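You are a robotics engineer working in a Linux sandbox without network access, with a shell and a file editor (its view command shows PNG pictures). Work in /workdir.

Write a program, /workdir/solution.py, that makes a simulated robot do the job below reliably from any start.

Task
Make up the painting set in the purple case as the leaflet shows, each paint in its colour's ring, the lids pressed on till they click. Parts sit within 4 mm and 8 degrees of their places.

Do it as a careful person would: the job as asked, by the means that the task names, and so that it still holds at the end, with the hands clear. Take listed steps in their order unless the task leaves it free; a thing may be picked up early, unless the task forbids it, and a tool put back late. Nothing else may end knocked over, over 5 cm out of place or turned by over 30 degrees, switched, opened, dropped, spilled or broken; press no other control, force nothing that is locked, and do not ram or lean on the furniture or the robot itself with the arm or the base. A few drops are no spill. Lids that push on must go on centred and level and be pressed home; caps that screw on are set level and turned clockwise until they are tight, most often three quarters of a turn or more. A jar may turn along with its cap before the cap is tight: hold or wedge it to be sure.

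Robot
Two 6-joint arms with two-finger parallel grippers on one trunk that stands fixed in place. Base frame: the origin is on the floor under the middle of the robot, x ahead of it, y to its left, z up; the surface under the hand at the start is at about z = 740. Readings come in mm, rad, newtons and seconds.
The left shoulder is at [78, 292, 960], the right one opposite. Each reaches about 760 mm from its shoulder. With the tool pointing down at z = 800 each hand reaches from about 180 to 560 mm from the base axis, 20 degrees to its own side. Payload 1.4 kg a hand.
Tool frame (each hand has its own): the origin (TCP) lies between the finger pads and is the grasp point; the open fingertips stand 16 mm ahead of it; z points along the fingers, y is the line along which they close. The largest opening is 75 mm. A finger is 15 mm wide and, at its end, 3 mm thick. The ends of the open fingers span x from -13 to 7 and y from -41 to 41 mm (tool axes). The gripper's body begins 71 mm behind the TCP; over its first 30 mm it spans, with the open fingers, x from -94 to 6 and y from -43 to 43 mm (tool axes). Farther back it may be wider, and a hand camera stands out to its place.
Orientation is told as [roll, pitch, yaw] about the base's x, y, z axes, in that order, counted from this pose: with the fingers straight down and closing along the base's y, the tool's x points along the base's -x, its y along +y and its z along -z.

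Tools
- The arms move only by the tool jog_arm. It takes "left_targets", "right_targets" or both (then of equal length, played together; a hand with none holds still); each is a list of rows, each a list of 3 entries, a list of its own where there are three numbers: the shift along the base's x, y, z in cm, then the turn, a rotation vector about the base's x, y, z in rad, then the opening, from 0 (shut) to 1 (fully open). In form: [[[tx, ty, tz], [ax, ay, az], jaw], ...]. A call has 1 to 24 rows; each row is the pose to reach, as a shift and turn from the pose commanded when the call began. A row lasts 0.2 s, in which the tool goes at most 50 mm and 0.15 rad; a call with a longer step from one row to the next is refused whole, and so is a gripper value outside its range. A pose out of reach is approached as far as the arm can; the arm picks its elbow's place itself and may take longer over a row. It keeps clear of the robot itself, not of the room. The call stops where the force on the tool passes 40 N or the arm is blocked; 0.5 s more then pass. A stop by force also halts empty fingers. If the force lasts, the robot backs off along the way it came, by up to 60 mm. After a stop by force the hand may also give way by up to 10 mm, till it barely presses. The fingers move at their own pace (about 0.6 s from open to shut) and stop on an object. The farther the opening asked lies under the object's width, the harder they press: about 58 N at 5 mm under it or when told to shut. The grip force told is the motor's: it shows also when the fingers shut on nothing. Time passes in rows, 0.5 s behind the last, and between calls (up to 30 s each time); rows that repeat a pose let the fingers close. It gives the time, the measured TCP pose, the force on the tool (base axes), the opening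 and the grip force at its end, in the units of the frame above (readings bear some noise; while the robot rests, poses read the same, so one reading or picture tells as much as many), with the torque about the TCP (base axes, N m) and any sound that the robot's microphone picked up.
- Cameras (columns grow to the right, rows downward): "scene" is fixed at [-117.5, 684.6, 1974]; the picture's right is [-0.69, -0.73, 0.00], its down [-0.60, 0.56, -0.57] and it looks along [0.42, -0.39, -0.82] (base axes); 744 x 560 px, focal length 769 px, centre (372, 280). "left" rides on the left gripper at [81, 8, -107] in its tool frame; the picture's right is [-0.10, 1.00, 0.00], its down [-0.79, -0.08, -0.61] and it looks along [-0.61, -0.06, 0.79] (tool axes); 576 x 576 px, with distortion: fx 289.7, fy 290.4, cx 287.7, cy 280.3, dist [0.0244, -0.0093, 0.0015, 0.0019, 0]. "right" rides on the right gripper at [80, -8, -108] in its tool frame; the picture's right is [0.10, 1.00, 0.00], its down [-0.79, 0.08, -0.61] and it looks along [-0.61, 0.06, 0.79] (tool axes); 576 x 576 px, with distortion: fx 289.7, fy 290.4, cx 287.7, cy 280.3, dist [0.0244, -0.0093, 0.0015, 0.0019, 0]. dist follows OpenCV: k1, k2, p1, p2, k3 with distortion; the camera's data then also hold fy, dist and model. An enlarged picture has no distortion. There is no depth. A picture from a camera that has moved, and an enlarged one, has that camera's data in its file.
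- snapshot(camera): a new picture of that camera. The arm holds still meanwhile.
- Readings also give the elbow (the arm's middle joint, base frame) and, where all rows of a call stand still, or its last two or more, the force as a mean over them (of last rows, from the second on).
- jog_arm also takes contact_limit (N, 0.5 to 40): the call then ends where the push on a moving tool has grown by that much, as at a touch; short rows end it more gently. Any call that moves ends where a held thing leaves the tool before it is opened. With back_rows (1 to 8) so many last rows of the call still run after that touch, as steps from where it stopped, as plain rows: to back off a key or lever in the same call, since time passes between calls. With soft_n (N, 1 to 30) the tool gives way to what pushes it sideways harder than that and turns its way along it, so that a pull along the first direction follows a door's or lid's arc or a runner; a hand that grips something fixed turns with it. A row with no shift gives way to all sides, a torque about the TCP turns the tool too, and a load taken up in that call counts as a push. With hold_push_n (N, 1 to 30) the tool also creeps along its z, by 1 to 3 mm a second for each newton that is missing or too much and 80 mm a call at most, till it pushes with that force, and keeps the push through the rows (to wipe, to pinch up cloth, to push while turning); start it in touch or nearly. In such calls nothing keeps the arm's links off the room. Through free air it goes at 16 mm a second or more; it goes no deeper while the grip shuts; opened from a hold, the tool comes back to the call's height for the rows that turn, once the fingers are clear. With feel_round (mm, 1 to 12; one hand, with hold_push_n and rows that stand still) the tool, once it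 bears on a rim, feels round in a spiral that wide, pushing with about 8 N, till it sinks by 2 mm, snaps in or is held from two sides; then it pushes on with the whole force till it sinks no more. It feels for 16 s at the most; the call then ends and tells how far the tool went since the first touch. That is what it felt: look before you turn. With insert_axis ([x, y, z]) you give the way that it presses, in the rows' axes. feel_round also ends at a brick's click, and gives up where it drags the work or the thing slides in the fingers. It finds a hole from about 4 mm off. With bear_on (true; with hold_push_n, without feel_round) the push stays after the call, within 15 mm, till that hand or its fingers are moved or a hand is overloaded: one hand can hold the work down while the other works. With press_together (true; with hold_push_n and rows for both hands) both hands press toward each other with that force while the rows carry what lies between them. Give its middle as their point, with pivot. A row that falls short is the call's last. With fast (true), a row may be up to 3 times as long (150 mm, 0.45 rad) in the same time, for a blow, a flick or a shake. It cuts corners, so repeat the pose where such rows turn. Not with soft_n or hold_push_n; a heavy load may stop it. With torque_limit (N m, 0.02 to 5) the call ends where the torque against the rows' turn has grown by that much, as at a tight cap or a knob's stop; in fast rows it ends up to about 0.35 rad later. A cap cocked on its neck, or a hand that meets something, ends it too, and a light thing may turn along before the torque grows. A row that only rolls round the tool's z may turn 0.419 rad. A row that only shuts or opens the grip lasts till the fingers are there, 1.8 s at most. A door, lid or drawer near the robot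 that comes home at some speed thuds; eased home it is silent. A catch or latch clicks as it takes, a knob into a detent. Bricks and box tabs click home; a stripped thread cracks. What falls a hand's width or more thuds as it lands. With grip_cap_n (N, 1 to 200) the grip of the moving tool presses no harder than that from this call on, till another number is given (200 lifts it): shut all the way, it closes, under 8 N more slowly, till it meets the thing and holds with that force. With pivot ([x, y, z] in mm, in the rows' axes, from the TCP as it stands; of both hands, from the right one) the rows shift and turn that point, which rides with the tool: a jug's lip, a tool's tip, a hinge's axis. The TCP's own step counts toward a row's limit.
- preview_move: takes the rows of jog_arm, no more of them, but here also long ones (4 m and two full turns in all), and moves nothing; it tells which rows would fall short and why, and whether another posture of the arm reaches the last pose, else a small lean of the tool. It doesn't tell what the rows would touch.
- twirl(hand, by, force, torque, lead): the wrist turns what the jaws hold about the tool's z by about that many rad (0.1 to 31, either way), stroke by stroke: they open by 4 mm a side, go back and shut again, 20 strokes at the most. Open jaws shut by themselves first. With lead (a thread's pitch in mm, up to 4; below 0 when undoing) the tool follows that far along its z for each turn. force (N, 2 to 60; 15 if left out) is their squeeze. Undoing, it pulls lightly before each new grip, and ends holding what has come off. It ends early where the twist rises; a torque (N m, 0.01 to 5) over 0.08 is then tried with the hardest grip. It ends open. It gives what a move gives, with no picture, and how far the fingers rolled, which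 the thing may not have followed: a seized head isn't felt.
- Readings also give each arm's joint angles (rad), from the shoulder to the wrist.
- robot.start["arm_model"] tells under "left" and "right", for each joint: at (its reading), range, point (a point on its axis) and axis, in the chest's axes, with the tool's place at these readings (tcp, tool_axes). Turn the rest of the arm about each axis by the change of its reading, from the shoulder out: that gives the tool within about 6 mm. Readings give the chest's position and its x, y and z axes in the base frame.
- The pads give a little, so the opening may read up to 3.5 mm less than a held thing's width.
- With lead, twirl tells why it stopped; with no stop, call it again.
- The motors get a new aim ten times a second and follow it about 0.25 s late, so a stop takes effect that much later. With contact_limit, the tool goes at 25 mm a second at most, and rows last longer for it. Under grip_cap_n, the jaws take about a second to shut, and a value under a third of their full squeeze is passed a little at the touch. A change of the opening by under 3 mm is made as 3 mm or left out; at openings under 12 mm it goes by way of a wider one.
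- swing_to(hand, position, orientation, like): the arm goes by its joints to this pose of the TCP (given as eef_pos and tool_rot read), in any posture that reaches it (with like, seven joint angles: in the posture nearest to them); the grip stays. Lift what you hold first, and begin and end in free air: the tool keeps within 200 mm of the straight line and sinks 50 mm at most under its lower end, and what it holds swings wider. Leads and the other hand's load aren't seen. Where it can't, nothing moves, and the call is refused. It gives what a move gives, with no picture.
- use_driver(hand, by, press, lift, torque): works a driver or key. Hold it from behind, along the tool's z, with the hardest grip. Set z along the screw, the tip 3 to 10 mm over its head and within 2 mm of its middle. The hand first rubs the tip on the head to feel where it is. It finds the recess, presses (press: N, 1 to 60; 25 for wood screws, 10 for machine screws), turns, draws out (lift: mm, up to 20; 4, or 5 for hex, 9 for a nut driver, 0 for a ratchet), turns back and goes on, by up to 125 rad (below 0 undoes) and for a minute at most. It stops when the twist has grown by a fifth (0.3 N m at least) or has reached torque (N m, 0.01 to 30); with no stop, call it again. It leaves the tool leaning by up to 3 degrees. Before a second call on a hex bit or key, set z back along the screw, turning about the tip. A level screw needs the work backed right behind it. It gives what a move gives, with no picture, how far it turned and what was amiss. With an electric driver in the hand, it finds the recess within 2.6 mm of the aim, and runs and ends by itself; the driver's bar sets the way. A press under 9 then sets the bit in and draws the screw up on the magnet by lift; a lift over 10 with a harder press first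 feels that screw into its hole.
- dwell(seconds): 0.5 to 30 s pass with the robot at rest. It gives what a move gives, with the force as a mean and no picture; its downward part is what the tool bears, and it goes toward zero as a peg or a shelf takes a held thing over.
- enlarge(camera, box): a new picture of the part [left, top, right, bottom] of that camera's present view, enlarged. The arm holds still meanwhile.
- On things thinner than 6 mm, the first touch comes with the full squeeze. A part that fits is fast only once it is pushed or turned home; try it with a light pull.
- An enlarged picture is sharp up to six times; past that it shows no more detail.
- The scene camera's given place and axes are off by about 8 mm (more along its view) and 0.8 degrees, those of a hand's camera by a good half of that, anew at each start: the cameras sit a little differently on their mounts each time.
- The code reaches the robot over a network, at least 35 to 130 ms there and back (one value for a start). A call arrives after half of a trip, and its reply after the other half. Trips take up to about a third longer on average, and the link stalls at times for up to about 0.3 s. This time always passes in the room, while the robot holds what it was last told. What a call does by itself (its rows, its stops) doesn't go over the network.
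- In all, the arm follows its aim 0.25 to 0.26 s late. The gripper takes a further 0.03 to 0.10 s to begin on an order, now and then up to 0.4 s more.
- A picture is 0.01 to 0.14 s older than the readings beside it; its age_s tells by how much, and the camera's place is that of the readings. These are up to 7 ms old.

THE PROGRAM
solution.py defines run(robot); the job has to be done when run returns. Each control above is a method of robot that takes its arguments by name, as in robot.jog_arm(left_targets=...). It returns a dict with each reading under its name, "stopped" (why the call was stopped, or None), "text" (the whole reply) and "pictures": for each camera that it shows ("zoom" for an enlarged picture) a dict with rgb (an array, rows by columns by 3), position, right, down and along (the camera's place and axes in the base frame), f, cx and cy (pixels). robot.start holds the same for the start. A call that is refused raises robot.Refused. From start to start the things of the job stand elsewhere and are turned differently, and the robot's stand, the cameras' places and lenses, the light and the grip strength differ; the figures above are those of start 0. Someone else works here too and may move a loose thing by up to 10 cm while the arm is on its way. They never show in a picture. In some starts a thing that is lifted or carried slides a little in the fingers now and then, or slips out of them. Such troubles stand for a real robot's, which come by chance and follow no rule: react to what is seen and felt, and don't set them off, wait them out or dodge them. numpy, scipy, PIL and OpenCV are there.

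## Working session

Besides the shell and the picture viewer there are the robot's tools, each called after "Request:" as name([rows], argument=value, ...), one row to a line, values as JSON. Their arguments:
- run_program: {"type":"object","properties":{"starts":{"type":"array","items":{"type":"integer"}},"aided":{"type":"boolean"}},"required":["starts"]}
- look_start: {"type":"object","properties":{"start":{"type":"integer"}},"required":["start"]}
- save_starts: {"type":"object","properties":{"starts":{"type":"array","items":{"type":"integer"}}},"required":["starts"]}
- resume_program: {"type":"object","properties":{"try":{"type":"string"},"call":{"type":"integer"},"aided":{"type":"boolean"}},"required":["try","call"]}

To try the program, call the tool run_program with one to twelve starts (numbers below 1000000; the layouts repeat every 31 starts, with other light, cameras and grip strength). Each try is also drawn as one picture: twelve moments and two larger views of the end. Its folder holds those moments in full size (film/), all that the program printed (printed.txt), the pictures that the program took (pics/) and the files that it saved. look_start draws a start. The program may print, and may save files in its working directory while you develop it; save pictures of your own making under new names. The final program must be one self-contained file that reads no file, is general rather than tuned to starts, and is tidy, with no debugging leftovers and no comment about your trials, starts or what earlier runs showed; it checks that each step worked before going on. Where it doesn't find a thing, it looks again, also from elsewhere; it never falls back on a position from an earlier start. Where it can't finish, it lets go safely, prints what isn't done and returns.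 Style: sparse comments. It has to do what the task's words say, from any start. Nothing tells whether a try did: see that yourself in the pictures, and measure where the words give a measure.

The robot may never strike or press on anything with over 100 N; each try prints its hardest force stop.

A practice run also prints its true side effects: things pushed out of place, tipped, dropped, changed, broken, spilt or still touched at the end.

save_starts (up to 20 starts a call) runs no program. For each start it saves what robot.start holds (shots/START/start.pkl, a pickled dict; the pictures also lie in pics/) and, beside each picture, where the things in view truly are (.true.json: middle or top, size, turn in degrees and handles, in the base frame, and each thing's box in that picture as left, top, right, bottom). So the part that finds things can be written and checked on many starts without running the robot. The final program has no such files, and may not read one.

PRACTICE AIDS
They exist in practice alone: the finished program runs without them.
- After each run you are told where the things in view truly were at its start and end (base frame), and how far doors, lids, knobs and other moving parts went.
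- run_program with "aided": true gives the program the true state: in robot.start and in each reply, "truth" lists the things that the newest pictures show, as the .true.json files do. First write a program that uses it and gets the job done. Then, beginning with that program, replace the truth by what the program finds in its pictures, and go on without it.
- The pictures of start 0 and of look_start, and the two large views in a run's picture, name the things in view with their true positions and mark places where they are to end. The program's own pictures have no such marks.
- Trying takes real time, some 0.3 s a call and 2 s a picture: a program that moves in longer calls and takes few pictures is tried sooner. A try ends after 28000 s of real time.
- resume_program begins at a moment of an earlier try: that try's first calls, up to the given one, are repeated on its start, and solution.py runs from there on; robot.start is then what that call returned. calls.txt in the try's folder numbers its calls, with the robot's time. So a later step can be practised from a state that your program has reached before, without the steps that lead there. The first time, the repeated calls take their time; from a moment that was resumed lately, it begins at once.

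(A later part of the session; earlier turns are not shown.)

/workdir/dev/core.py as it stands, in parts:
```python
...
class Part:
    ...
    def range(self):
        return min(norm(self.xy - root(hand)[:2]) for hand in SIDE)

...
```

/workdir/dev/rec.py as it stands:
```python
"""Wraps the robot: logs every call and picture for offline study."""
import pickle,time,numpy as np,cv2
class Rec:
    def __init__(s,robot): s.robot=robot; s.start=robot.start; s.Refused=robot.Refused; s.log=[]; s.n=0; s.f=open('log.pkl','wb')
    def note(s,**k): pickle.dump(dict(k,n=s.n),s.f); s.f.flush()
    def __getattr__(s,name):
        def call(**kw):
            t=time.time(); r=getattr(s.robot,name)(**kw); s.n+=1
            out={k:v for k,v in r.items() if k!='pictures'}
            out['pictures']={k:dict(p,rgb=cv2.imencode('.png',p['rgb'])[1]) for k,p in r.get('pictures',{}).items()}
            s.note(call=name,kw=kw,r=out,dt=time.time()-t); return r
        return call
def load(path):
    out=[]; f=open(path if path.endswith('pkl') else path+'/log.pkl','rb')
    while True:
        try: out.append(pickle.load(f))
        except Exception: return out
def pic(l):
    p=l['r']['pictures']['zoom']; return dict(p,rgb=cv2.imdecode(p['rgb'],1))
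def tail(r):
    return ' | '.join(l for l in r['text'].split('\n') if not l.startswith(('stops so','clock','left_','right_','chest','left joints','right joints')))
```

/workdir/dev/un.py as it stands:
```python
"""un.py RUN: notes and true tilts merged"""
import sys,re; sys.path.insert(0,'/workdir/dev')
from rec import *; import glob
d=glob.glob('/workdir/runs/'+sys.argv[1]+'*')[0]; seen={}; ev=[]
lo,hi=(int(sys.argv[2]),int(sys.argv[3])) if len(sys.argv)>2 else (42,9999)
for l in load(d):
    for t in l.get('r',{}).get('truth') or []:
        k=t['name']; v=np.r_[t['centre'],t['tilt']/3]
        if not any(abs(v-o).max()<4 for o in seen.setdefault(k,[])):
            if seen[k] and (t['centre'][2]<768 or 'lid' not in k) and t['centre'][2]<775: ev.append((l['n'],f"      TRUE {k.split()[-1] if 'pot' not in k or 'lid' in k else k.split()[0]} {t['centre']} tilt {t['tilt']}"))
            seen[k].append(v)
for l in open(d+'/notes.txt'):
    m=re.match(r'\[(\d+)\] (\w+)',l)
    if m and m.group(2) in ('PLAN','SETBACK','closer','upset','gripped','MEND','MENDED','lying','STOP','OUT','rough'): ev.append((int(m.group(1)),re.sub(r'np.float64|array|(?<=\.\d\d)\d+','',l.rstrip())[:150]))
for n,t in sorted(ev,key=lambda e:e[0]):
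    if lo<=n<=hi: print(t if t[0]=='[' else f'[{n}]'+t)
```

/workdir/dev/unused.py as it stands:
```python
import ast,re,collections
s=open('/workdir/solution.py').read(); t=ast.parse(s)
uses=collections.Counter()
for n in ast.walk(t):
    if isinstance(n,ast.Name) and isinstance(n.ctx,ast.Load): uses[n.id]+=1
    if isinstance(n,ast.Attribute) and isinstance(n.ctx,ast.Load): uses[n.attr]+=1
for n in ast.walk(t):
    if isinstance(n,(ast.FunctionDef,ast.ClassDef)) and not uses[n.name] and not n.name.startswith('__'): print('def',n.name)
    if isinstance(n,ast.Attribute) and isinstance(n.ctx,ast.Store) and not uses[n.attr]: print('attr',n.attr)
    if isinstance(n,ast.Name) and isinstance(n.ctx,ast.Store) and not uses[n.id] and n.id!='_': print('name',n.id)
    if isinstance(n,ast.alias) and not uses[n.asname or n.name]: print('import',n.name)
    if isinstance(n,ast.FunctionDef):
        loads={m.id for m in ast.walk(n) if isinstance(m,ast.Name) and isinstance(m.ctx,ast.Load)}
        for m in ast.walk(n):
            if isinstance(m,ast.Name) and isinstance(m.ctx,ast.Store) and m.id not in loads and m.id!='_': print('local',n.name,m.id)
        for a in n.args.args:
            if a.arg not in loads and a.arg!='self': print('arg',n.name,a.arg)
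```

View /tmp/m.png

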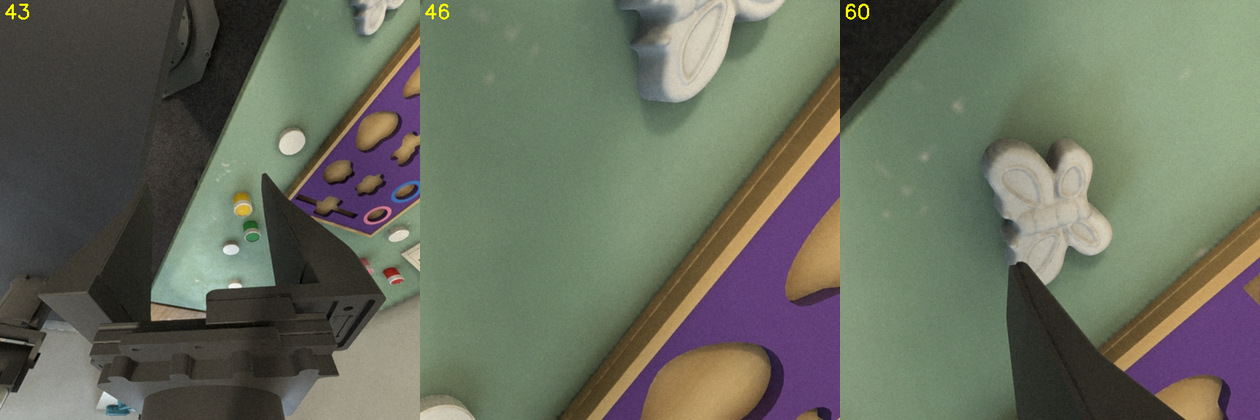

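Request:
run_program(starts=[125,126,137,146], aided=true)

```text
start 125: the program ran to its end; ended at 631 s after 298 calls; force stops 0; side effects: none; picture: runs/043_start125/film.png
truly, at the start (base frame, mm): painting set case middle [512.0, 40.0, 749.0], turned 7.0 degrees; chunky plaster star middle [505.0, 277.0, 752.0], turned -11.0 degrees; chunky plaster butterfly middle [652.0, 337.0, 749.0], turned 167.0 degrees; chunky plaster daisy middle [319.0, 207.0, 749.0], turned 32.0 degrees; chunky plaster frog middle [377.0, 512.0, 749.0], turned -4.0 degrees; chunky plaster heart middle [704.0, 420.0, 749.0], turned 112.0 degrees; chunky plaster paw middle [394.0, 444.0, 751.0], turned 131.0 degrees; red paint pot middle [527.0, -155.0, 755.0], turned 100.0 degrees; yellow paint pot middle [484.0, -235.0, 755.0], turned 173.0 degrees; green paint pot middle [444.0, -130.0, 755.0], turned -81.0 degrees; blue paint pot middle [590.0, -390.0, 755.0], turned 162.0 degrees; pink paint pot middle [544.0, -232.0, 755.0], turned 142.0 degrees; chunky paint brush middle [289.0, 337.0, 757.0], turned 172.0 degrees; chunky paint brush middle [332.0, 331.0, 757.0], turned 172.0 degrees; paint pot lid middle [292.0, 39.0, 746.0], turned 70.0 degrees; paint pot lid middle [658.0, -250.0, 746.0], turned -142.0 degrees
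truly, at the end (base frame, mm): painting set case middle [511.0, 39.0, 749.0], turned 7.0 degrees; chunky plaster star middle [444.0, 35.0, 757.0], turned -65.0 degrees; chunky plaster butterfly middle [652.0, 337.0, 749.0], turned 167.0 degrees; chunky plaster daisy middle [319.0, 207.0, 749.0], turned 32.0 degrees; chunky plaster frog middle [451.0, -29.0, 757.0], turned 7.0 degrees; chunky plaster heart middle [704.0, 420.0, 749.0], turned 112.0 degrees; chunky plaster paw middle [394.0, 444.0, 751.0], turned 131.0 degrees; red paint pot middle [527.0, -155.0, 755.0], turned 100.0 degrees; yellow paint pot middle [447.0, 100.0, 763.0], turned -140.0 degrees; green paint pot middle [444.0, -130.0, 755.0], turned -81.0 degrees; blue paint pot middle [590.0, -390.0, 755.0], turned 162.0 degrees; pink paint pot middle [544.0, -232.0, 755.0], turned 142.0 degrees; chunky paint brush middle [289.0, 337.0, 757.0], turned 172.0 degrees; chunky paint brush middle [332.0, 331.0, 757.0], turned 172.0 degrees; paint pot lid middle [292.0, 39.0, 746.0], turned 70.0 degrees; paint pot lid middle [658.0, -250.0, 746.0], turned -142.0 degrees
star: it is not where it was
[216] SETBACK star it is not where it was
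yellow: something holds the hand up
[279] SETBACK yellow something holds the hand up
[298] clock 630.60

start 126: the program ran to its end; ended at 515 s after 233 calls; force stops 0; side effects: none; picture: runs/043_start126/film.png
truly, at the start (base frame, mm): painting set case middle [496.0, -15.0, 749.0], turned -90.0 degrees; chunky plaster star middle [325.0, 452.0, 749.0], turned 71.0 degrees; chunky plaster butterfly middle [660.0, 30.0, 749.0], turned -101.0 degrees; chunky plaster daisy middle [420.0, 267.0, 752.0], turned -28.0 degrees; chunky plaster frog middle [504.0, 479.0, 749.0], turned -108.0 degrees; chunky plaster heart middle [319.0, 63.0, 749.0], turned -57.0 degrees; chunky plaster paw middle [439.0, 390.0, 752.0], turned 106.0 degrees; red paint pot middle [438.0, -292.0, 755.0], turned -168.0 degrees; yellow paint pot middle [668.0, -172.0, 755.0], turned 19.0 degrees; green paint pot middle [531.0, -415.0, 755.0], turned -150.0 degrees; blue paint pot middle [467.0, -236.0, 755.0], turned 30.0 degrees; pink paint pot middle [326.0, -368.0, 755.0], turned -6.0 degrees; chunky paint brush middle [304.0, 295.0, 757.0], turned -177.0 degrees; chunky paint brush middle [348.0, 297.0, 757.0], turned -177.0 degrees; paint pot lid middle [495.0, -358.0, 746.0], turned 5.0 degrees; paint pot lid middle [329.0, -53.0, 746.0], turned 165.0 degrees
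truly, at the end (base frame, mm): painting set case middle [494.0, -15.0, 749.0], turned -90.0 degrees; chunky plaster star middle [325.0, 452.0, 749.0], turned 71.0 degrees; chunky plaster butterfly middle [660.0, 30.0, 749.0], turned -101.0 degrees; chunky plaster daisy middle [497.0, -83.0, 757.0], turned 150.0 degrees; chunky plaster frog middle [504.0, 479.0, 749.0], turned -108.0 degrees; chunky plaster heart middle [319.0, 63.0, 749.0], turned -57.0 degrees; chunky plaster paw middle [434.0, -82.0, 757.0], turned -89.0 degrees; red paint pot middle [438.0, -292.0, 755.0], turned -168.0 degrees; yellow paint pot middle [668.0, -172.0, 755.0], turned 19.0 degrees; green paint pot middle [531.0, -415.0, 755.0], turned -150.0 degrees; blue paint pot middle [467.0, -236.0, 755.0], turned 30.0 degrees; pink paint pot middle [326.0, -368.0, 755.0], turned -6.0 degrees; chunky paint brush middle [304.0, 295.0, 757.0], turned -177.0 degrees; chunky paint brush middle [348.0, 297.0, 757.0], turned -177.0 degrees; paint pot lid middle [484.0, -350.0, 746.0], turned 47.0 degrees; paint pot lid middle [329.0, -53.0, 746.0], turned 165.0 degrees
lid: it is not where it was
[57] SETBACK lid it is not where it was
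lid: it is not where it was
[76] SETBACK lid it is not where it was
[233] clock 515.30

start 137: the program ran to its end; ended at 771 s after 280 calls; force stops 0; side effects: none; picture: runs/043_start137/film.png
truly, at the start (base frame, mm): painting set case middle [488.0, 72.0, 749.0], turned -89.0 degrees; chunky plaster star middle [348.0, 559.0, 749.0], turned 103.0 degrees; chunky plaster butterfly middle [322.0, 164.0, 749.0], turned 140.0 degrees; chunky plaster daisy middle [628.0, 476.0, 749.0], turned -47.0 degrees; chunky plaster frog middle [426.0, 382.0, 752.0], turned 85.0 degrees; chunky plaster heart middle [654.0, 194.0, 749.0], turned -66.0 degrees; chunky plaster paw middle [422.0, 461.0, 752.0], turned -32.0 degrees; red paint pot middle [767.0, -170.0, 755.0], turned 116.0 degrees; yellow paint pot middle [325.0, -108.0, 755.0], turned -64.0 degrees; green paint pot middle [372.0, -160.0, 755.0], turned -5.0 degrees; blue paint pot middle [576.0, -203.0, 755.0], turned 166.0 degrees; pink paint pot middle [668.0, -169.0, 755.0], turned -156.0 degrees; chunky paint brush middle [310.0, 330.0, 757.0], turned -162.0 degrees; chunky paint brush middle [352.0, 344.0, 757.0], turned -162.0 degrees; paint pot lid middle [462.0, -174.0, 746.0], turned 21.0 degrees; paint pot lid middle [653.0, -65.0, 746.0], turned -120.0 degrees
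truly, at the end (base frame, mm): painting set case middle [488.0, 72.0, 749.0], turned -89.0 degrees; chunky plaster star middle [489.0, 142.0, 757.0], turned 164.0 degrees; chunky plaster butterfly middle [322.0, 164.0, 749.0], turned 140.0 degrees; chunky plaster daisy middle [628.0, 476.0, 749.0], turned -47.0 degrees; chunky plaster frog middle [426.0, 382.0, 752.0], turned 85.0 degrees; chunky plaster heart middle [654.0, 194.0, 749.0], turned -66.0 degrees; chunky plaster paw middle [430.0, 2.0, 757.0], turned -89.0 degrees; red paint pot middle [767.0, -170.0, 755.0], turned 116.0 degrees; yellow paint pot middle [325.0, -108.0, 755.0], turned -64.0 degrees; green paint pot middle [372.0, -160.0, 755.0], turned -5.0 degrees; blue paint pot middle [576.0, -203.0, 755.0], turned 166.0 degrees; pink paint pot middle [668.0, -169.0, 755.0], turned -156.0 degrees; chunky paint brush middle [310.0, 330.0, 757.0], turned -162.0 degrees; chunky paint brush middle [352.0, 344.0, 757.0], turned -162.0 degrees; paint pot lid middle [450.0, -154.0, 746.0], turned 16.0 degrees; paint pot lid middle [653.0, -65.0, 746.0], turned -120.0 degrees
lid: it is not where it was
[96] SETBACK lid it is not where it was
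[280] clock 771.00

start 146: the program ran to its end; ended at 581 s after 267 calls; force stops 0; side effects: none; picture: runs/043_start146/film.png
truly, at the start (base frame, mm): painting set case middle [447.0, -70.0, 749.0], turned 86.0 degrees; chunky plaster star middle [423.0, 165.0, 752.0], turned -60.0 degrees; chunky plaster butterfly middle [273.0, 87.0, 749.0], turned -173.0 degrees; chunky plaster daisy middle [633.0, 242.0, 749.0], turned 116.0 degrees; chunky plaster frog middle [633.0, 120.0, 749.0], turned 19.0 degrees; chunky plaster heart middle [650.0, 365.0, 749.0], turned 149.0 degrees; red paint pot middle [549.0, -357.0, 755.0], turned 23.0 degrees; yellow paint pot middle [576.0, -422.0, 755.0], turned 154.0 degrees; green paint pot middle [474.0, -550.0, 755.0], turned -61.0 degrees; blue paint pot middle [238.0, -350.0, 755.0], turned 153.0 degrees; pink paint pot middle [346.0, -301.0, 755.0], turned -79.0 degrees; chunky paint brush middle [268.0, 197.0, 757.0], turned 177.0 degrees; chunky paint brush middle [312.0, 195.0, 757.0], turned 177.0 degrees; paint pot lid middle [269.0, -412.0, 746.0], turned 76.0 degrees; paint pot lid middle [487.0, -449.0, 746.0], turned 125.0 degrees; paint pot lid middle [354.0, -448.0, 746.0], turned -79.0 degrees
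truly, at the end (base frame, mm): painting set case middle [445.0, -69.0, 749.0], turned 86.0 degrees; chunky plaster star middle [435.0, -138.0, 757.0], turned 86.0 degrees; chunky plaster butterfly middle [273.0, 87.0, 749.0], turned -173.0 degrees; chunky plaster daisy middle [633.0, 242.0, 749.0], turned 116.0 degrees; chunky plaster frog middle [633.0, 120.0, 749.0], turned 19.0 degrees; chunky plaster heart middle [650.0, 365.0, 749.0], turned 149.0 degrees; chunky plaster paw middle [510.0, -6.0, 757.0], turned 86.0 degrees; red paint pot middle [549.0, -357.0, 755.0], turned 23.0 degrees; yellow paint pot middle [576.0, -422.0, 755.0], turned 154.0 degrees; green paint pot middle [474.0, -550.0, 755.0], turned -61.0 degrees; blue paint pot middle [238.0, -350.0, 755.0], turned 153.0 degrees; pink paint pot middle [346.0, -301.0, 755.0], turned -79.0 degrees; chunky paint brush middle [268.0, 197.0, 757.0], turned 177.0 degrees; chunky paint brush middle [312.0, 195.0, 757.0], turned 177.0 degrees; paint pot lid middle [269.0, -412.0, 746.0], turned 76.0 degrees; paint pot lid middle [466.0, -409.0, 746.0], turned -43.0 degrees
lid: it is not where it was
[57] SETBACK lid it is not where it was
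lid: it is not where it was
[76] SETBACK lid it is not where it was
star: stopped in row 2 (left hand): the held thing left the tool; the commanded pose is now the measured one
[167] SETBACK star stopped in row 2 (left hand): 
star: it is not where it was
[190] SETBACK star it is not where it was
star: it is not where it was
[200] SETBACK star it is not where it was
star: it is not where it was
[211] SETBACK star it is not where it was
[267] clock 581.40
```

```bash
cd /workdir; for s in 126 146; do echo == $s; python3 dev/un.py 043_start$s | cut -c1-130 | grep -v -E "rough|lying" | head -70; done; grep -h MENDED runs/043*/notes.txt
```

```text
== 126
[44] upset lid (([ 2. ,  2.6, -0.6]), (179.75), (0.99))
[45] upset lid (([ 0. , -0. , -0.1]), (179.57), (0.99))
[45] PLAN lid [ 497.6 -356.1] right 148.40 None 37.01
[48] gripped 34.60 34.99 21.20
[53]      TRUE lid [478.0, -359.0, 758.0] tilt 86
[54]      TRUE lid [478.0, -352.0, 758.0] tilt 106
[55]      TRUE lid [472.0, -335.0, 746.0] tilt 180
[55] PLAN lid [ 479.1 -353.7] right 79.40 None 3.21
[57] upset lid None
[57] SETBACK lid it is not where it was
[58] MEND lid
[61] closer lid [ 472.4 -335.1  742.2] ('lid', ([ 472.5, -335.2,  753.2]), (179.90), (0.99)) 0.87
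[61] PLAN lid [ 472.5 -335.2] right 147.94 None 36.78
[63] upset lid (([ 1.1,  1.7, -1. ]), (179.65), (0.99))
[64] upset lid (([ 0. , -0. , -0.1]), (179.85), (0.99))
[64] PLAN lid [ 473.6 -333.5] right 147.90 None 38.76
[67] gripped 34.60 34.99 22.40
[73]      TRUE lid [499.0, -356.0, 746.0] tilt 180
[74] PLAN lid [ 491.1 -341.7] right 78.90 None 3.85
[76] upset lid None
[76] SETBACK lid it is not where it was
[80] closer lid [ 500.  -355.6  742.8] ('lid', ([ 500.4, -355.8,  753.1]), (179.94), (0.99)) 0.88
[80] PLAN lid [ 500.4 -355.8] right 147.96 None 37.25
[83] upset lid (([ 1.3,  1.1, -0.9]), (179.55), (0.99))
[84] upset lid (([ 0. , -0. , -0.1]), (179.61), (0.99))
[84] PLAN lid [ 501.7 -354.7] right 148.10 None 37.37
[87] gripped 34.70 35.04 20.80
[92]      TRUE lid [487.0, -351.0, 758.0] tilt 93
[94]      TRUE lid [483.0, -348.0, 758.0] tilt 90
[94] PLAN lid [ 485.1 -354.3] right 69.51 None 1.20
[96] upset lid (([-4.7,  1.9,  0.7]), (90.61), (0.93))
[97] upset lid (([ 0. ,  0. , -0.1]), (90.58), (0.93))
[97] PLAN lid [ 480.4 -352.4] right 67.08 None 1.22
[100] gripped 35.30 36.58 21.80
[104]      TRUE lid [485.0, -351.0, 752.0] tilt 18
[105]      TRUE lid [484.0, -350.0, 746.0] tilt 0
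[109] closer lid [ 485.5 -349.5  740. ] ('lid', ([ 485. , -349.8,  739.5]), (0.58), (0.99)) 0.99
[109] MENDED lid None [ 485.5 -349.5] 1
[109] PLAN paw [440.9 388.8] left 19.00 paw 1.23
[115] PLAN paw [440.2 389.4] left 19.00 paw 0.23
[120] gripped 44.60 45.76 21.40
[125]      TRUE paw [388.0, -74.0, 767.0] tilt 1
[126]      TRUE paw [378.0, -73.0, 760.0] tilt 34
[127] MEND paw
[130] closer paw [377.  -75.6 749.5] ('paw', ([381.5, -74.9, 749.6]), (31.22), (0.92)) 0.81
[130] PLAN paw [381.5 -74.9] left 8.79 None 0.75
[132] upset paw (([0. , 0.2, 0.6]), (32.42), (0.83))
[133] upset paw (([ 0.1,  0. , -0.1]), (32.21), (0.84))
[133] PLAN paw [381.7 -74.7] left 7.79 None 0.75
[136] gripped 40.90 41.98 21.00
[139]      TRUE paw [319.0, 162.0, 770.0] tilt 2
[141]      TRUE paw [318.0, 162.0, 750.0] tilt 1
[143] PLAN paw [318.4 160.4] left 19.00 paw 0.16
[146] PLAN paw [318.3 160.5] left 19.00 paw 0.16
[149] gripped 39.40 41.02 21.80
[155]      TRUE paw [436.0, -84.0, 759.0] tilt 2
[157] MENDED paw paw [435.7 -84.9] 0
[157] PLAN daisy [421.2 265.7] left 148.00 None 39.03
[160] upset daisy (([-2.1, -0.7,  2.3]), (179.45), (0.89))
[161] upset daisy (([-0. , -0. , -0.2]), (179.46), (0.90))
[161] PLAN daisy [419.1 265. ] left 148.28 None 37.95
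[166] gripped 42.10 43.63 22.40
[170]      TRUE daisy [357.0, 191.0, 761.0] tilt 87
[172] PLAN daisy [353.1 184.5] left 69.63 None 1.78
[174] upset daisy (([-4.9, -0.7, -1.9]), (91.66), (0.88))
[175] upset daisy (([-0.1, -0. ,  0. ]), (91.72), (0.87))
[175] PLAN daisy [348.1 183.7] left 68.10 None 3.85
[178]      TRUE daisy [353.0, 191.0, 760.0] tilt 90
[178] gripped 43.70 46.00 22.10
[181]      TRUE daisy [358.0, 191.0, 773.0] tilt 162
== 146
[44] upset lid (([ 3.4,  1.8, -0.2]), (179.23), (0.99))
[45] upset lid (([-0. ,  0.1, -0.2]), (179.30), (0.99))
[45] PLAN lid [ 488.7 -445.8] right 148.24 None 36.99
[48]      TRUE lid [482.0, -449.0, 746.0] tilt 0
[48] gripped 34.50 35.05 26.00
[53]      TRUE lid [477.0, -423.0, 758.0] tilt 84
[54]      TRUE lid [455.0, -422.0, 746.0] tilt 180
[55] PLAN lid [ 473.5 -418.1] right 82.49 None 8.95
[57] upset lid None
[57] SETBACK lid it is not where it was
[58] MEND lid
[61] closer lid [ 454.4 -421.   743. ] ('lid', ([ 455.3, -421.3,  753.2]), (179.79), (0.99)) 0.88
[61] PLAN lid [ 455.3 -421.3] right 147.80 None 36.71
[63] upset lid (([ 1.7,  1.6, -0.8]), (179.35), (0.99))
[64] upset lid (([-0. , -0. , -0.1]), (179.44), (0.99))
[64] PLAN lid [ 457.  -419.7] right 148.14 None 36.88
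[67] gripped 34.80 35.08 20.80
[72]      TRUE lid [451.0, -434.0, 758.0] tilt 95
[74] PLAN lid [ 450.3 -454.5] right 82.14 None 4.59
[76] upset lid None
[76] SETBACK lid it is not where it was
[82] closer lid [ 459.7 -425.6  740. ] ('lid', ([ 453.2, -425.4,  757.3]), (89.53), (0.98)) 0.87
[82] PLAN lid [ 453.2 -425.4] right 45.06 None 2.04
[84] upset lid (([-0.3,  2.4,  0.5]), (89.28), (0.96))
[85] upset lid (([-0.3, -0.8,  0.3]), (90.56), (0.97))
[85] PLAN lid [ 452.6 -423.8] right 46.24 None 2.72
[88] gripped 34.50 36.34 25.50
[93]      TRUE lid [467.0, -411.0, 750.0] tilt 15
[94]      TRUE lid [466.0, -409.0, 746.0] tilt 0
[98] closer lid [ 469.6 -409.6  740. ] ('lid', ([ 467.1, -405.9,  740.1]), (0.52), (0.99)) 1.00
[98] MENDED lid None [ 469.6 -409.6] 1
[98] PLAN paw [356.2 442.4] left 24.00 paw 5.55
[104] PLAN paw [356.  441.5] left 24.00 paw 4.55
[107] gripped 45.50 46.71 26.40
[112]      TRUE paw [418.0, 99.0, 769.0] tilt 1
[113]      TRUE paw [424.0, 106.0, 759.0] tilt 37
[114] MEND paw
[117] closer paw [427.6 104.4 744. ] ('paw', ([423.6, 100.8, 749.8]), (37.99), (0.94)) 0.82
[117] PLAN paw [423.6 100.8] left 11.30 None 1.23
[119] upset paw (([-0.8, -0.8,  0.4]), (38.19), (0.89))
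[120] upset paw (([-0.1, -0.5, -0.1]), (37.50), (0.90))
[120] PLAN paw [422.7  99.6] left 10.82 None 1.22
[123] gripped 45.20 46.97 26.30
[125]      TRUE paw [299.0, 30.0, 771.0] tilt 4
[127]      TRUE paw [301.0, 30.0, 751.0] tilt 4
[129] PLAN paw [300.9  31. ] left 27.00 paw 0.51
[133] PLAN paw [301.6  29.5] left 27.00 paw 0.51
[136] gripped 39.50 41.02 20.80
[141]      TRUE paw [510.0, -6.0, 758.0] tilt 2
[143] MENDED paw paw [512.1  -6.1] 0
[143] PLAN star [420.6 164.3] left 148.00 None 36.81
[145] upset star (([-1.2, -0.2, -3.6]), (178.39), (0.93))
[146] upset star (([ 0.1,  0.1, -0.2]), (177.94), (0.91))
[146] PLAN star [419.5 164.2] left 149.69 None 37.67
[149] gripped 41.20 42.55 20.70
[154]      TRUE star [301.0, 32.0, 765.0] tilt 82
[155]      TRUE star [309.0, 33.0, 763.0] tilt 90
[156] PLAN star [303.1  37. ] left 67.72 None 0.11
[159] upset star (([10.6,  7.3, 13.8]), (89.71), (0.67))
[160] upset star (([0. , 0. , 0.3]), (89.44), (0.69))
[160] PLAN star [313.8  44.4] left 65.55 None 0.30
[162] upset star (([0.6, 0.4, 0.1]), (88.77), (0.68))
[163] upset star (([-0.1,  0. ,  0.1]), (88.68), (0.68))
[163] PLAN star [314.3  44.8] left 64.80 None 0.33
[166] STOP est position: [-0.0, -0.0, 960.2]
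[167] SETBACK star stopped in row 2 (left hand):
[168] MEND star
[171] closer star [314.4  27.2 740. ] ('star', ([310.5,  46. , 760.4]), (90.66), (0.87)) 0.76
[171] PLAN star [310.5  46. ] left 66.71 None 2.18
[173] upset star (([-0.4, -0.7,  0.9]), (91.35), (0.78))
[137] MENDED lid None [ 468.1 -318.2] 0
[182] MENDED frog frog [452.5 -30. ] 0
[262] MENDED star star [445.2  34.1] 1
[296] MENDED yellow yellow [448.5 101.8] 0
[109] MENDED lid None [ 485.5 -349.5] 1
[157] MENDED paw paw [435.7 -84.9] 0
[231] MENDED daisy daisy [499.1 -84.4] 0
[130] MENDED lid None [ 450.  -152.2] 0
[173] MENDED paw paw [428.4   2.1] 0
[278] MENDED star star [490.3 138.9] 0
[98] MENDED lid None [ 469.6 -409.6] 1
[143] MENDED paw paw [512.1  -6.1] 0
[265] MENDED star star [ 437.6 -134.1] 3
```

```bash
cd /workdir; cp -r src dev/src_043; python3 dev/build.py final; wc -l solution.py; awk 'length>120{print FILENAME": "FNR": "length}' solution.py; python3 dev/unused.py; grep -n "#" solution.py | grep -v '"""' | head -40; cat dev/build.py
```

```text
2561 solution.py
134:# Outlines about their middles, as x y pairs in tenths of a millimetre.
317:# The case in its own frame: x along the row of rings, y toward it, z from the table.
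462:# A finger's corners in the tool frame, with y counted outward from its pad.
942:# The box that carries the arms, and balls (x, y, z, radius) that cover the open left hand, its fingers first.
1056:        # The errors are large, but together they leave the tool's place within a few mm of its reading.
1517:# A grip is rated with the whole pad and with parts of it, as the hand may stand high or off its mark.
2036:# How a part is edged in: its tip in degrees, mm short of the wall, and the pushes to the wall and down in N.
2038:# Row by row: mm below the mouth, and the shares of these four.
2042:# Stroke by stroke: mm by which to aim beyond the place, as distance is what the camera judges worst.
2080:    # Getting about
2116:    # Looking
2224:    # Taking
2338:    # Placing
2367:        # Pushes are to undo the case's drift; a brush leads with its handle, as the bristles would climb the wall.
2420:        # A nearly straight arm cannot level the part all the way.
2437:            # A lid that is home holds the arm up, which may end the call.
2468:    # The job
"""core.py: for offline use; solution.py: the dev build, or the final one with `final`."""
import glob,sys,re
text=''.join(open(f).read() for f in sorted(glob.glob('/workdir/src/*.py')))
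head,tail=[open(f'/workdir/dev/{n}.py').read() for n in ('head','tail')]
open('/workdir/dev/core.py','w').write(head+text)
if 'final' in sys.argv:
    open('/workdir/solution.py','w').write(''.join(l for l in text.splitlines(True) if not l.rstrip().endswith('# dev')))
else:
    extra=open(sys.argv[1]).read() if len(sys.argv)>1 else ''
    open('/workdir/solution.py','w').write(head+text+'\n'+extra+'\n'+tail)
```

```bash
cd /workdir; cat src/15_shapes.py | cut -c1-160; cat src/20_view.py; cat src/35_gripper.py
```

```text
# Outlines about their middles, as x y pairs in tenths of a millimetre.
POCKETS = {
    "star": """-4 234 -13 230 -20 223 -60 154 -87 125 -123 106 -206 88 -222 77 -224 72 -224 63 -215 45 -165 -11
        -146 -46 -140 -85 -146 -169 -142 -184 -135 -191 -131 -192 -121 -191 -37 -159 2 -153 41 -160 109 -191
        124 -194 134 -193 142 -187 147 -168 139 -88 144 -49 165 -9 221 55 224 64 223 74 217 82 208 86 130
        103 90 123 62 151 18 224 6 232""",
    "butterfly": """233 187 221 196 198 206 168 210 153 210 120 200 67 172 27 175 17 173 6 164 -16 130 -24 124 -33 120
        -43 120 -47 122 -71 147 -80 152 -90 154 -100 152 -124 135 -129 133 -198 141 -238 133 -263 117 -278
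        97 -287 74 -290 49 -288 35 -274 -3 -242 -41 -208 -62 -156 -78 -152 -81 -150 -85 -151 -90 -179 -126
        -184 -140 -186 -154 -184 -174 -178 -193 -169 -206 -152 -224 -140 -232 -121 -239 -96 -240 -81 -236
        -41 -217 3 -169 16 -160 34 -152 64 -152 112 -165 152 -167 181 -161 210 -142 226 -117 231 -103 229
        -68 225 -59 212 -43 186 -29 179 -23 179 -18 182 -14 211 6 234 32 239 41 259 87 263 132 262 141 250
        169""",
    "daisy": """116 197 88 208 63 209 54 206 7 177 -3 176 -54 207 -64 208 -89 207 -103 204 -121 194 -132 185 -145
        169 -153 146 -150 96 -152 87 -160 81 -196 65 -215 48 -223 30 -228 16 -228 -14 -221 -38 -206 -58 -198
        -64 -157 -83 -154 -86 -151 -96 -153 -146 -151 -155 -137 -182 -118 -198 -90 -209 -60 -209 -46 -204 -9
        -179 1 -176 10 -180 52 -207 86 -209 96 -207 119 -197 144 -172 154 -144 150 -89 157 -83 198 -64 216
        -47 227 -19 228 11 227 21 220 40 211 51 196 64 159 80 152 87 150 96 151 151 149 161 139 178 125 192""",
    "frog": """261 8 252 31 244 44 179 106 139 181 132 188 116 199 82 209 58 208 48 205 4 181 -5 178 -15 177 -48
        188 -70 199 -104 204 -119 200 -127 195 -156 167 -161 159 -174 111 -183 93 -239 43 -248 32 -261 4
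        -264 -35 -256 -69 -236 -104 -208 -132 -174 -154 -124 -175 -94 -181 -15 -187 50 -183 104 -174 156
        -157 196 -136 231 -108 248 -83 259 -61 264 -36 264 -11""",
    "heart": """-82 270 -116 262 -157 243 -192 215 -218 185 -241 146 -256 104 -264 65 -265 15 -256 -45 -239 -97 -212
        -156 -183 -203 -150 -240 -113 -274 -81 -289 -42 -293 16 -278 87 -240 156 -191 216 -138 250 -95 275
        -46 289 8 291 62 286 97 273 135 248 166 228 181 171 201 81 206 2 257 -42 269""",
    "paw": """-64 251 -81 241 -91 230 -109 184 -128 148 -194 95 -201 88 -214 61 -218 46 -221 12 -216 -28 -206 -77
        -191 -119 -170 -153 -136 -189 -115 -204 -75 -224 -46 -232 8 -236 53 -230 91 -217 124 -195 141 -177
        170 -130 184 -104 218 -5 221 30 218 50 213 64 205 76 158 135 134 200 126 212 105 226 86 231 61 232
        27 222 18 222 -6 240 -15 245 -54 252""",
}


def given_pose(picture):
    u, _, vt = np.linalg.svd(np.array([picture["right"], picture["down"], picture["along"]]).T)
    return pose(picture["position"], u @ vt)


class View:
    """An undistorted picture. Camera poses are given apart from it, as frame-from-camera."""

    def __init__(self, picture, name=None, white=(5.44, 5.42, 5.34)):
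        self.name, self.rgb, self.given = name, picture["rgb"], given_pose(picture)
        self.f = picture["f"]
        self.centre = np.array([picture["cx"], picture["cy"]]) - 0.5
        self.size = np.array(self.rgb.shape[1::-1])
        self.smooth = cv2.GaussianBlur(self.rgb.astype(np.float32), (0, 0), 0.8)
        self.log = np.log(self.smooth + 10)
        self.hidden = np.zeros(self.rgb.shape[:2], np.uint8)
        self.white = white_of(self.log[::4, ::4], white)
        self.light = self.white.mean()

    def about(self, cam, P, radius):
        """A copy whose white has the tint of the light round a point."""
        view = copy.copy(self)
        u = self.project(cam, P + vec(*np.mgrid[-1:1:70j, -1:1:70j], 0) * radius)
        view.white = self.light + chroma(white_of(sample(self.log, u)[self.shows(u)], self.white))
        return view

    def project(self, cam, P):
        v = (np.asarray(P) - cam[:3, 3]) @ cam[:3, :3]
        return self.f * v[..., :2] / np.maximum(v[..., 2:], 1e-3) + self.centre

    def rays(self, cam, u):
        u = np.asarray(u, float)
        return np.concatenate([(u - self.centre) / self.f, np.ones(u.shape[:-1] + (1,))], -1) @ cam[:3, :3].T

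    def ground(self, cam, u, z):
        d = self.rays(cam, u)
        return cam[:3, 3] + d * (z - cam[2, 3]) / np.minimum(d[..., 2:], -1e-3)

    def plan_view(self, cam, z, low, high, step):
        """The log colours on a level grid (rows along y), where they show, and the grid's points."""
        X, Y = np.meshgrid(np.arange(low[0], high[0], step), np.arange(low[1], high[1], step))
        P = vec(X, Y, z)
        u = self.project(cam, P)
        return sample(self.log, u), self.shows(u), P

    def shows(self, u, margin=2):
        ok = ((u > margin) & (u < self.size - 1 - margin)).all(-1)
        i = np.where(ok[..., None], u, 0).astype(int)
        return ok & (self.hidden[i[..., 1], i[..., 0]] == 0)

    def hide(self, u, grow=0):
        hull = cv2.convexHull(np.clip(u, -9000, 9000).round().astype(np.int32))
        cv2.fillConvexPoly(self.hidden, hull, 1)
        if grow:
            cv2.polylines(self.hidden, [hull], True, 1, int(2 * grow) + 1)

    def slopes(self, cam, P, n):
        """How far points move along the picture normals n per unit of their own shift."""
        v = (P - cam[:3, 3]) @ cam[:3, :3]
        g = np.c_[n, -(n * v[:, :2]).sum(1) / v[:, 2]] * self.f / v[:, 2:]
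        return g @ cam[:3, :3].T

    def normals(self, cam, P, along, across):
        u = self.project(cam, P)
        t = unit(self.project(cam, P + 0.1 * along) - u)
        n = np.c_[t[:, 1], -t[:, 0]]
        side = ((self.project(cam, P + 0.1 * across) - u) * n).sum(1)
        return u, n * np.where(side < 0, -1, 1)[:, None]


def sample(image, u):
    u = np.clip(u, -1e4, 1e4).astype(np.float32)
    return cv2.remap(image, u[..., 0], u[..., 1], cv2.INTER_LINEAR, borderMode=cv2.BORDER_REPLICATE)


def peak(g, k):
    i = np.arange(len(k))
    k = np.clip(k, 1, g.shape[1] - 2)
    a, b, c = g[i, k - 1], g[i, k], g[i, k + 1]
    return k + np.clip(0.5 * (a - c) / np.minimum(a - 2 * b + c, -1e-9), -1, 1)


def scan(view, u, n, reach, measure):
    """Along each normal, the place where a measure of the log colour rises most.

    Gives its offset in pixels, its strength and the log colours before and behind it."""
    s = np.arange(-reach - 3, reach + 3.1, 0.5)
    line, beside = u[:, None] + s[None, :, None] * n[:, None], 1.3 * n[:, None, ::-1] * [1, -1]
    values = sum(sample(view.smooth, line + k * beside) for k in (-1, 0, 1)) / 3
    logs = np.log(values + 10)
    level = measure(logs)
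    step = (level[:, 6:] - level[:, :-6])[:, 3:-3]
    k = (step * (1 - 0.35 * (s[6:-6] / reach) ** 2)).argmax(1)
    i = np.arange(len(k))
    sharp = norm(values[:, 2:] - values[:, :-2])
    near = abs(np.arange(sharp.shape[1]) - (k + 5)[:, None]) <= 3
    at = peak(sharp, (sharp * near).argmax(1))
    return s[0] + 0.5 * (at + 1), step[i, k], logs[i, k], logs[i, k + 12]


def ridges(view, u, n, reach, most=4):
    """Along each normal, the offsets of the sharpest changes of colour, with weights from 0 to 1."""
    s = np.arange(-reach - 1, reach + 1.1, 0.5)
    line, beside = u[:, None] + s[None, :, None] * n[:, None], 1.3 * n[:, None, ::-1] * [1, -1]
    values = sum(sample(view.smooth, line + k * beside) for k in (-1, 0, 1)) / 3
    sharp = norm(values[:, 2:] - values[:, :-2])
    tops = np.pad((sharp[:, 1:-1] > sharp[:, 2:]) & (sharp[:, 1:-1] >= sharp[:, :-2]), ((0, 0), (1, 1))) * sharp
    order = np.argsort(-tops, 1)[:, :most]
    strength = np.take_along_axis(tops, order, 1)
    offsets = s[0] + 0.5 * (vec(*[peak(sharp, k) for k in order.T]) + 1)
    return offsets, strength ** 2 / (strength ** 2 + 6 ** 2)


def chroma(logs):
    return logs - logs.mean(-1, keepdims=True)


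def greenness(logs):
    return logs[..., 1] - (logs[..., 0] + logs[..., 2]) / 2


def table_green(logs):
    return (abs(greenness(logs) - 0.18) < 0.09) & (logs[..., 1] > logs[..., 0])


def white_of(logs, otherwise):
    """The log colour that white has in the light which falls on the table."""
    table = logs[table_green(logs) & (logs.mean(-1) > 4.3)]
    if len(table) < 1200:
        return np.array(otherwise)
    return np.percentile(table.mean(1), 65) + 0.28 + np.median(chroma(table), 0) + [0.07, -0.11, 0.04]


def purpleness(logs):
    return np.minimum(logs[..., 0], logs[..., 2]) - logs[..., 1]


def robust_step(J, r, prior, pull, scale):
    """One reweighted least-squares step for J x = r, with a prior that pulls toward x = pull."""
    w = 1 / (1 + (r / (4 * scale)) ** 2)
    for _ in range(5):
        H = J.T @ (J * w[:, None]) / scale ** 2
        x = np.linalg.solve(H + prior, J.T @ (w * r) / scale ** 2 + prior @ pull)
        w = 1 / (1 + ((r - J @ x) / (1.5 * scale)) ** 2) ** 2
    return x, H, r - J @ x


def stiffness(mm, deg):
    return np.diag(1 / np.r_[np.broadcast_to(mm, 3), np.broadcast_to(deg, 3) * DEG] ** 2)


# A finger's corners in the tool frame, with y counted outward from its pad.
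FINGER_BACK = np.array([[5.7, 2.7, 16.0], [5.7, 7.0, -10.5], [5.7, 24.3, -51.5]])
FINGER_PAD = np.array([[5.3, 0.2, 16.5], [-6.5, 0.1, 16.2], [-18.5, 0.1, 2.5], [-46, 1.9, -27.5]])


def on_finger(P, side, opening):
    return (np.asarray(P, float) + [0, opening / 2, 0]) * [1, side, 1]


def finger_room(held, opening):
    """How far the fingers stay above the foot of a part that they hold."""
    corners = np.concatenate([on_finger(np.r_[FINGER_PAD, FINGER_BACK], side, opening) for side in (-1, 1)])
    return apply(inv(held), corners)[:, 2].min()


def along_line(corners, step):
    s = np.r_[0, np.cumsum(norm(np.diff(corners, axis=0)))]
    t = np.linspace(0, s[-1], int(s[-1] / step) + 2)
    return vec(*[np.interp(t, s, c) for c in corners.T])


def hide_gripper(view, mount, margin):
    view.hidden[:] = 0
    grow = margin * view.f / 130
    tip = np.r_[FINGER_BACK[:2], FINGER_PAD[:3]]
    base = np.r_[FINGER_BACK[1:], FINGER_PAD[2:], [[5.7, 28, -64], [-70, 2, -58], [5.7, 0, -64]]]
    for side in (-1, 1):
        for P in (tip, base):
            view.hide(view.project(mount, on_finger(P, side, view.opening)), grow)
    view.hide(view.project(mount, [[x, y, z] for y in (-66, 66) for x, z in ((6, -53), (10, -125))]), grow)


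def align_fingers(view, mount, reaches):
    """Fits the camera's pose in the tool frame to the fingers' outlines; gives it and its information matrix."""
    parts = []
    for side in (-1, 1):
        for line, inward in ((FINGER_BACK, (0, -1, 0)), (FINGER_PAD, (0, 1, 0)),
                             (np.array([[5.5, 0.9, 16.4], [5.5, 1.9, 16.4]]), (0, 0, -1))):
            P = on_finger(along_line(line, 1.5 if len(line) > 2 else 0.2), side, view.opening)
            P = P[1:-1][(P[1:-1, 2] > -40) & (P[1:-1, 0] > -36)]
            parts.append((P, unit(np.gradient(P, axis=0)), np.tile(np.multiply(inward, [1, side, 1]), (len(P), 1))))
    P, along, inward = [np.concatenate(p) for p in zip(*parts)]
    first, H = mount, None
    for reach in reaches:
        u, n = view.normals(mount, P, along, inward)
        offset, strength, _, behind = scan(view, u, n, reach, lambda c: -np.minimum(c.max(2), 4.7))
        ok = (strength > 0.2) & (abs(chroma(behind)).max(1) < 0.2)
        if ok.sum() < 40:
            return first, None
        g = view.slopes(mount, P[ok], n[ok])
        x, H, r = robust_step(-np.c_[g, np.cross(P[ok] - mount[:3, 3], g)], offset[ok], stiffness(4, 0.4),
                              between(mount, first), max(0.5, reach / 5))
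        mount = nudged(mount, x)
    return mount, H / 6 if (abs(r) < 1).sum() > 0.45 * len(P) else None


def hide_arm(view, cam, frames):
    ball = np.r_[np.eye(3), -np.eye(3), unit(np.indices((2, 2, 2)).reshape(3, -1).T - 0.5)]
    joints = list(frames[:5, :3, 3]) + list(apply(frames[5], [[-44, 0, -70], [0, 0, -20]]))
    for A, B in zip(joints, joints[1:]):
        P = np.r_[A + 55 * ball, B + 55 * ball]
        if ((P - cam[:3, 3]) @ cam[:3, 2]).min() > 30:
            view.hide(view.project(cam, P))


def hand_points(mount):
    """Points on the hand's outside, and for each the way it goes along y as the fingers open."""
    lines = (np.r_[FINGER_BACK, [[5.7, 28, -64]]], np.array([[5.7, 0, 16.3], [5.7, 0, -40]]),
             np.array([[5.7, 2.7, 16.3], [-7, 2.7, 16.3], [-94, 22, -50]]),
             np.array([[5.7, 0, 16.3], [-7, 0, 16.3], [-94, 2, -50], [-94, 22, -50], [-94, 22, -64]]))
    finger = np.concatenate([along_line(line, 7) for line in lines])
    body = [along_line(np.array([[x, -45, z], [x, 45, z]]), 15) for x, z in ((7, -56), (7, -100), (-94, -71))]
    body.append(np.array([[-85, y, z] for y in (-35, 35) for z in (-120, -180, -240)]))
    camera = [apply(mount, along_line(np.array([[-14, -10, z], [14, -10, z]]), 7)) for z in (1, -10, -22)]
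    camera.append(apply(mount, [[x, 12, z] for x in (-14, 14) for z in (1, -22)]))
    fixed = np.concatenate(body + camera)
    return (np.r_[finger, finger * [1, -1, 1], fixed],
            np.r_[np.ones(len(finger)), -np.ones(len(finger)), np.zeros(len(fixed))])
```

```bash
cd /workdir; python3 dev/build.py; ls runs | python3 -c "
import sys,collections
c=collections.defaultdict(list)
for l in sys.stdin:
    b,s=l.strip().split('_start'); 
    if int(b)>=34 and int(b)<42: c[int(s)%31].append(b+':'+s)
for k in range(31): print(k,c[k])
"
```

```text
0 ['037:62', '041:155']
1 ['040:125']
2 ['040:126']
3 ['040:127']
4 ['040:128', '041:159']
5 ['037:67', '039:98']
6 ['040:130']
7 ['037:69', '039:100']
8 ['035:39', '037:39']
9 ['040:133']
10 ['037:72', '039:103']
11 ['040:135']
12 ['034:43', '036:43', '037:43', '039:74']
13 ['037:75', '041:137']
14 ['040:138']
15 ['040:139']
16 ['037:78', '041:140']
17 ['040:110']
18 ['040:142']
19 ['041:143']
20 ['041:144']
21 ['037:52', '039:83']
22 ['041:146']
23 ['041:147']
24 ['037:24', '039:24', '039:86', '040:24', '041:148']
25 ['041:149']
26 ['037:57', '038:57', '039:57', '039:88']
27 ['041:151']
28 ['037:59', '039:59', '039:90']
29 ['039:60']
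30 ['041:154']
```

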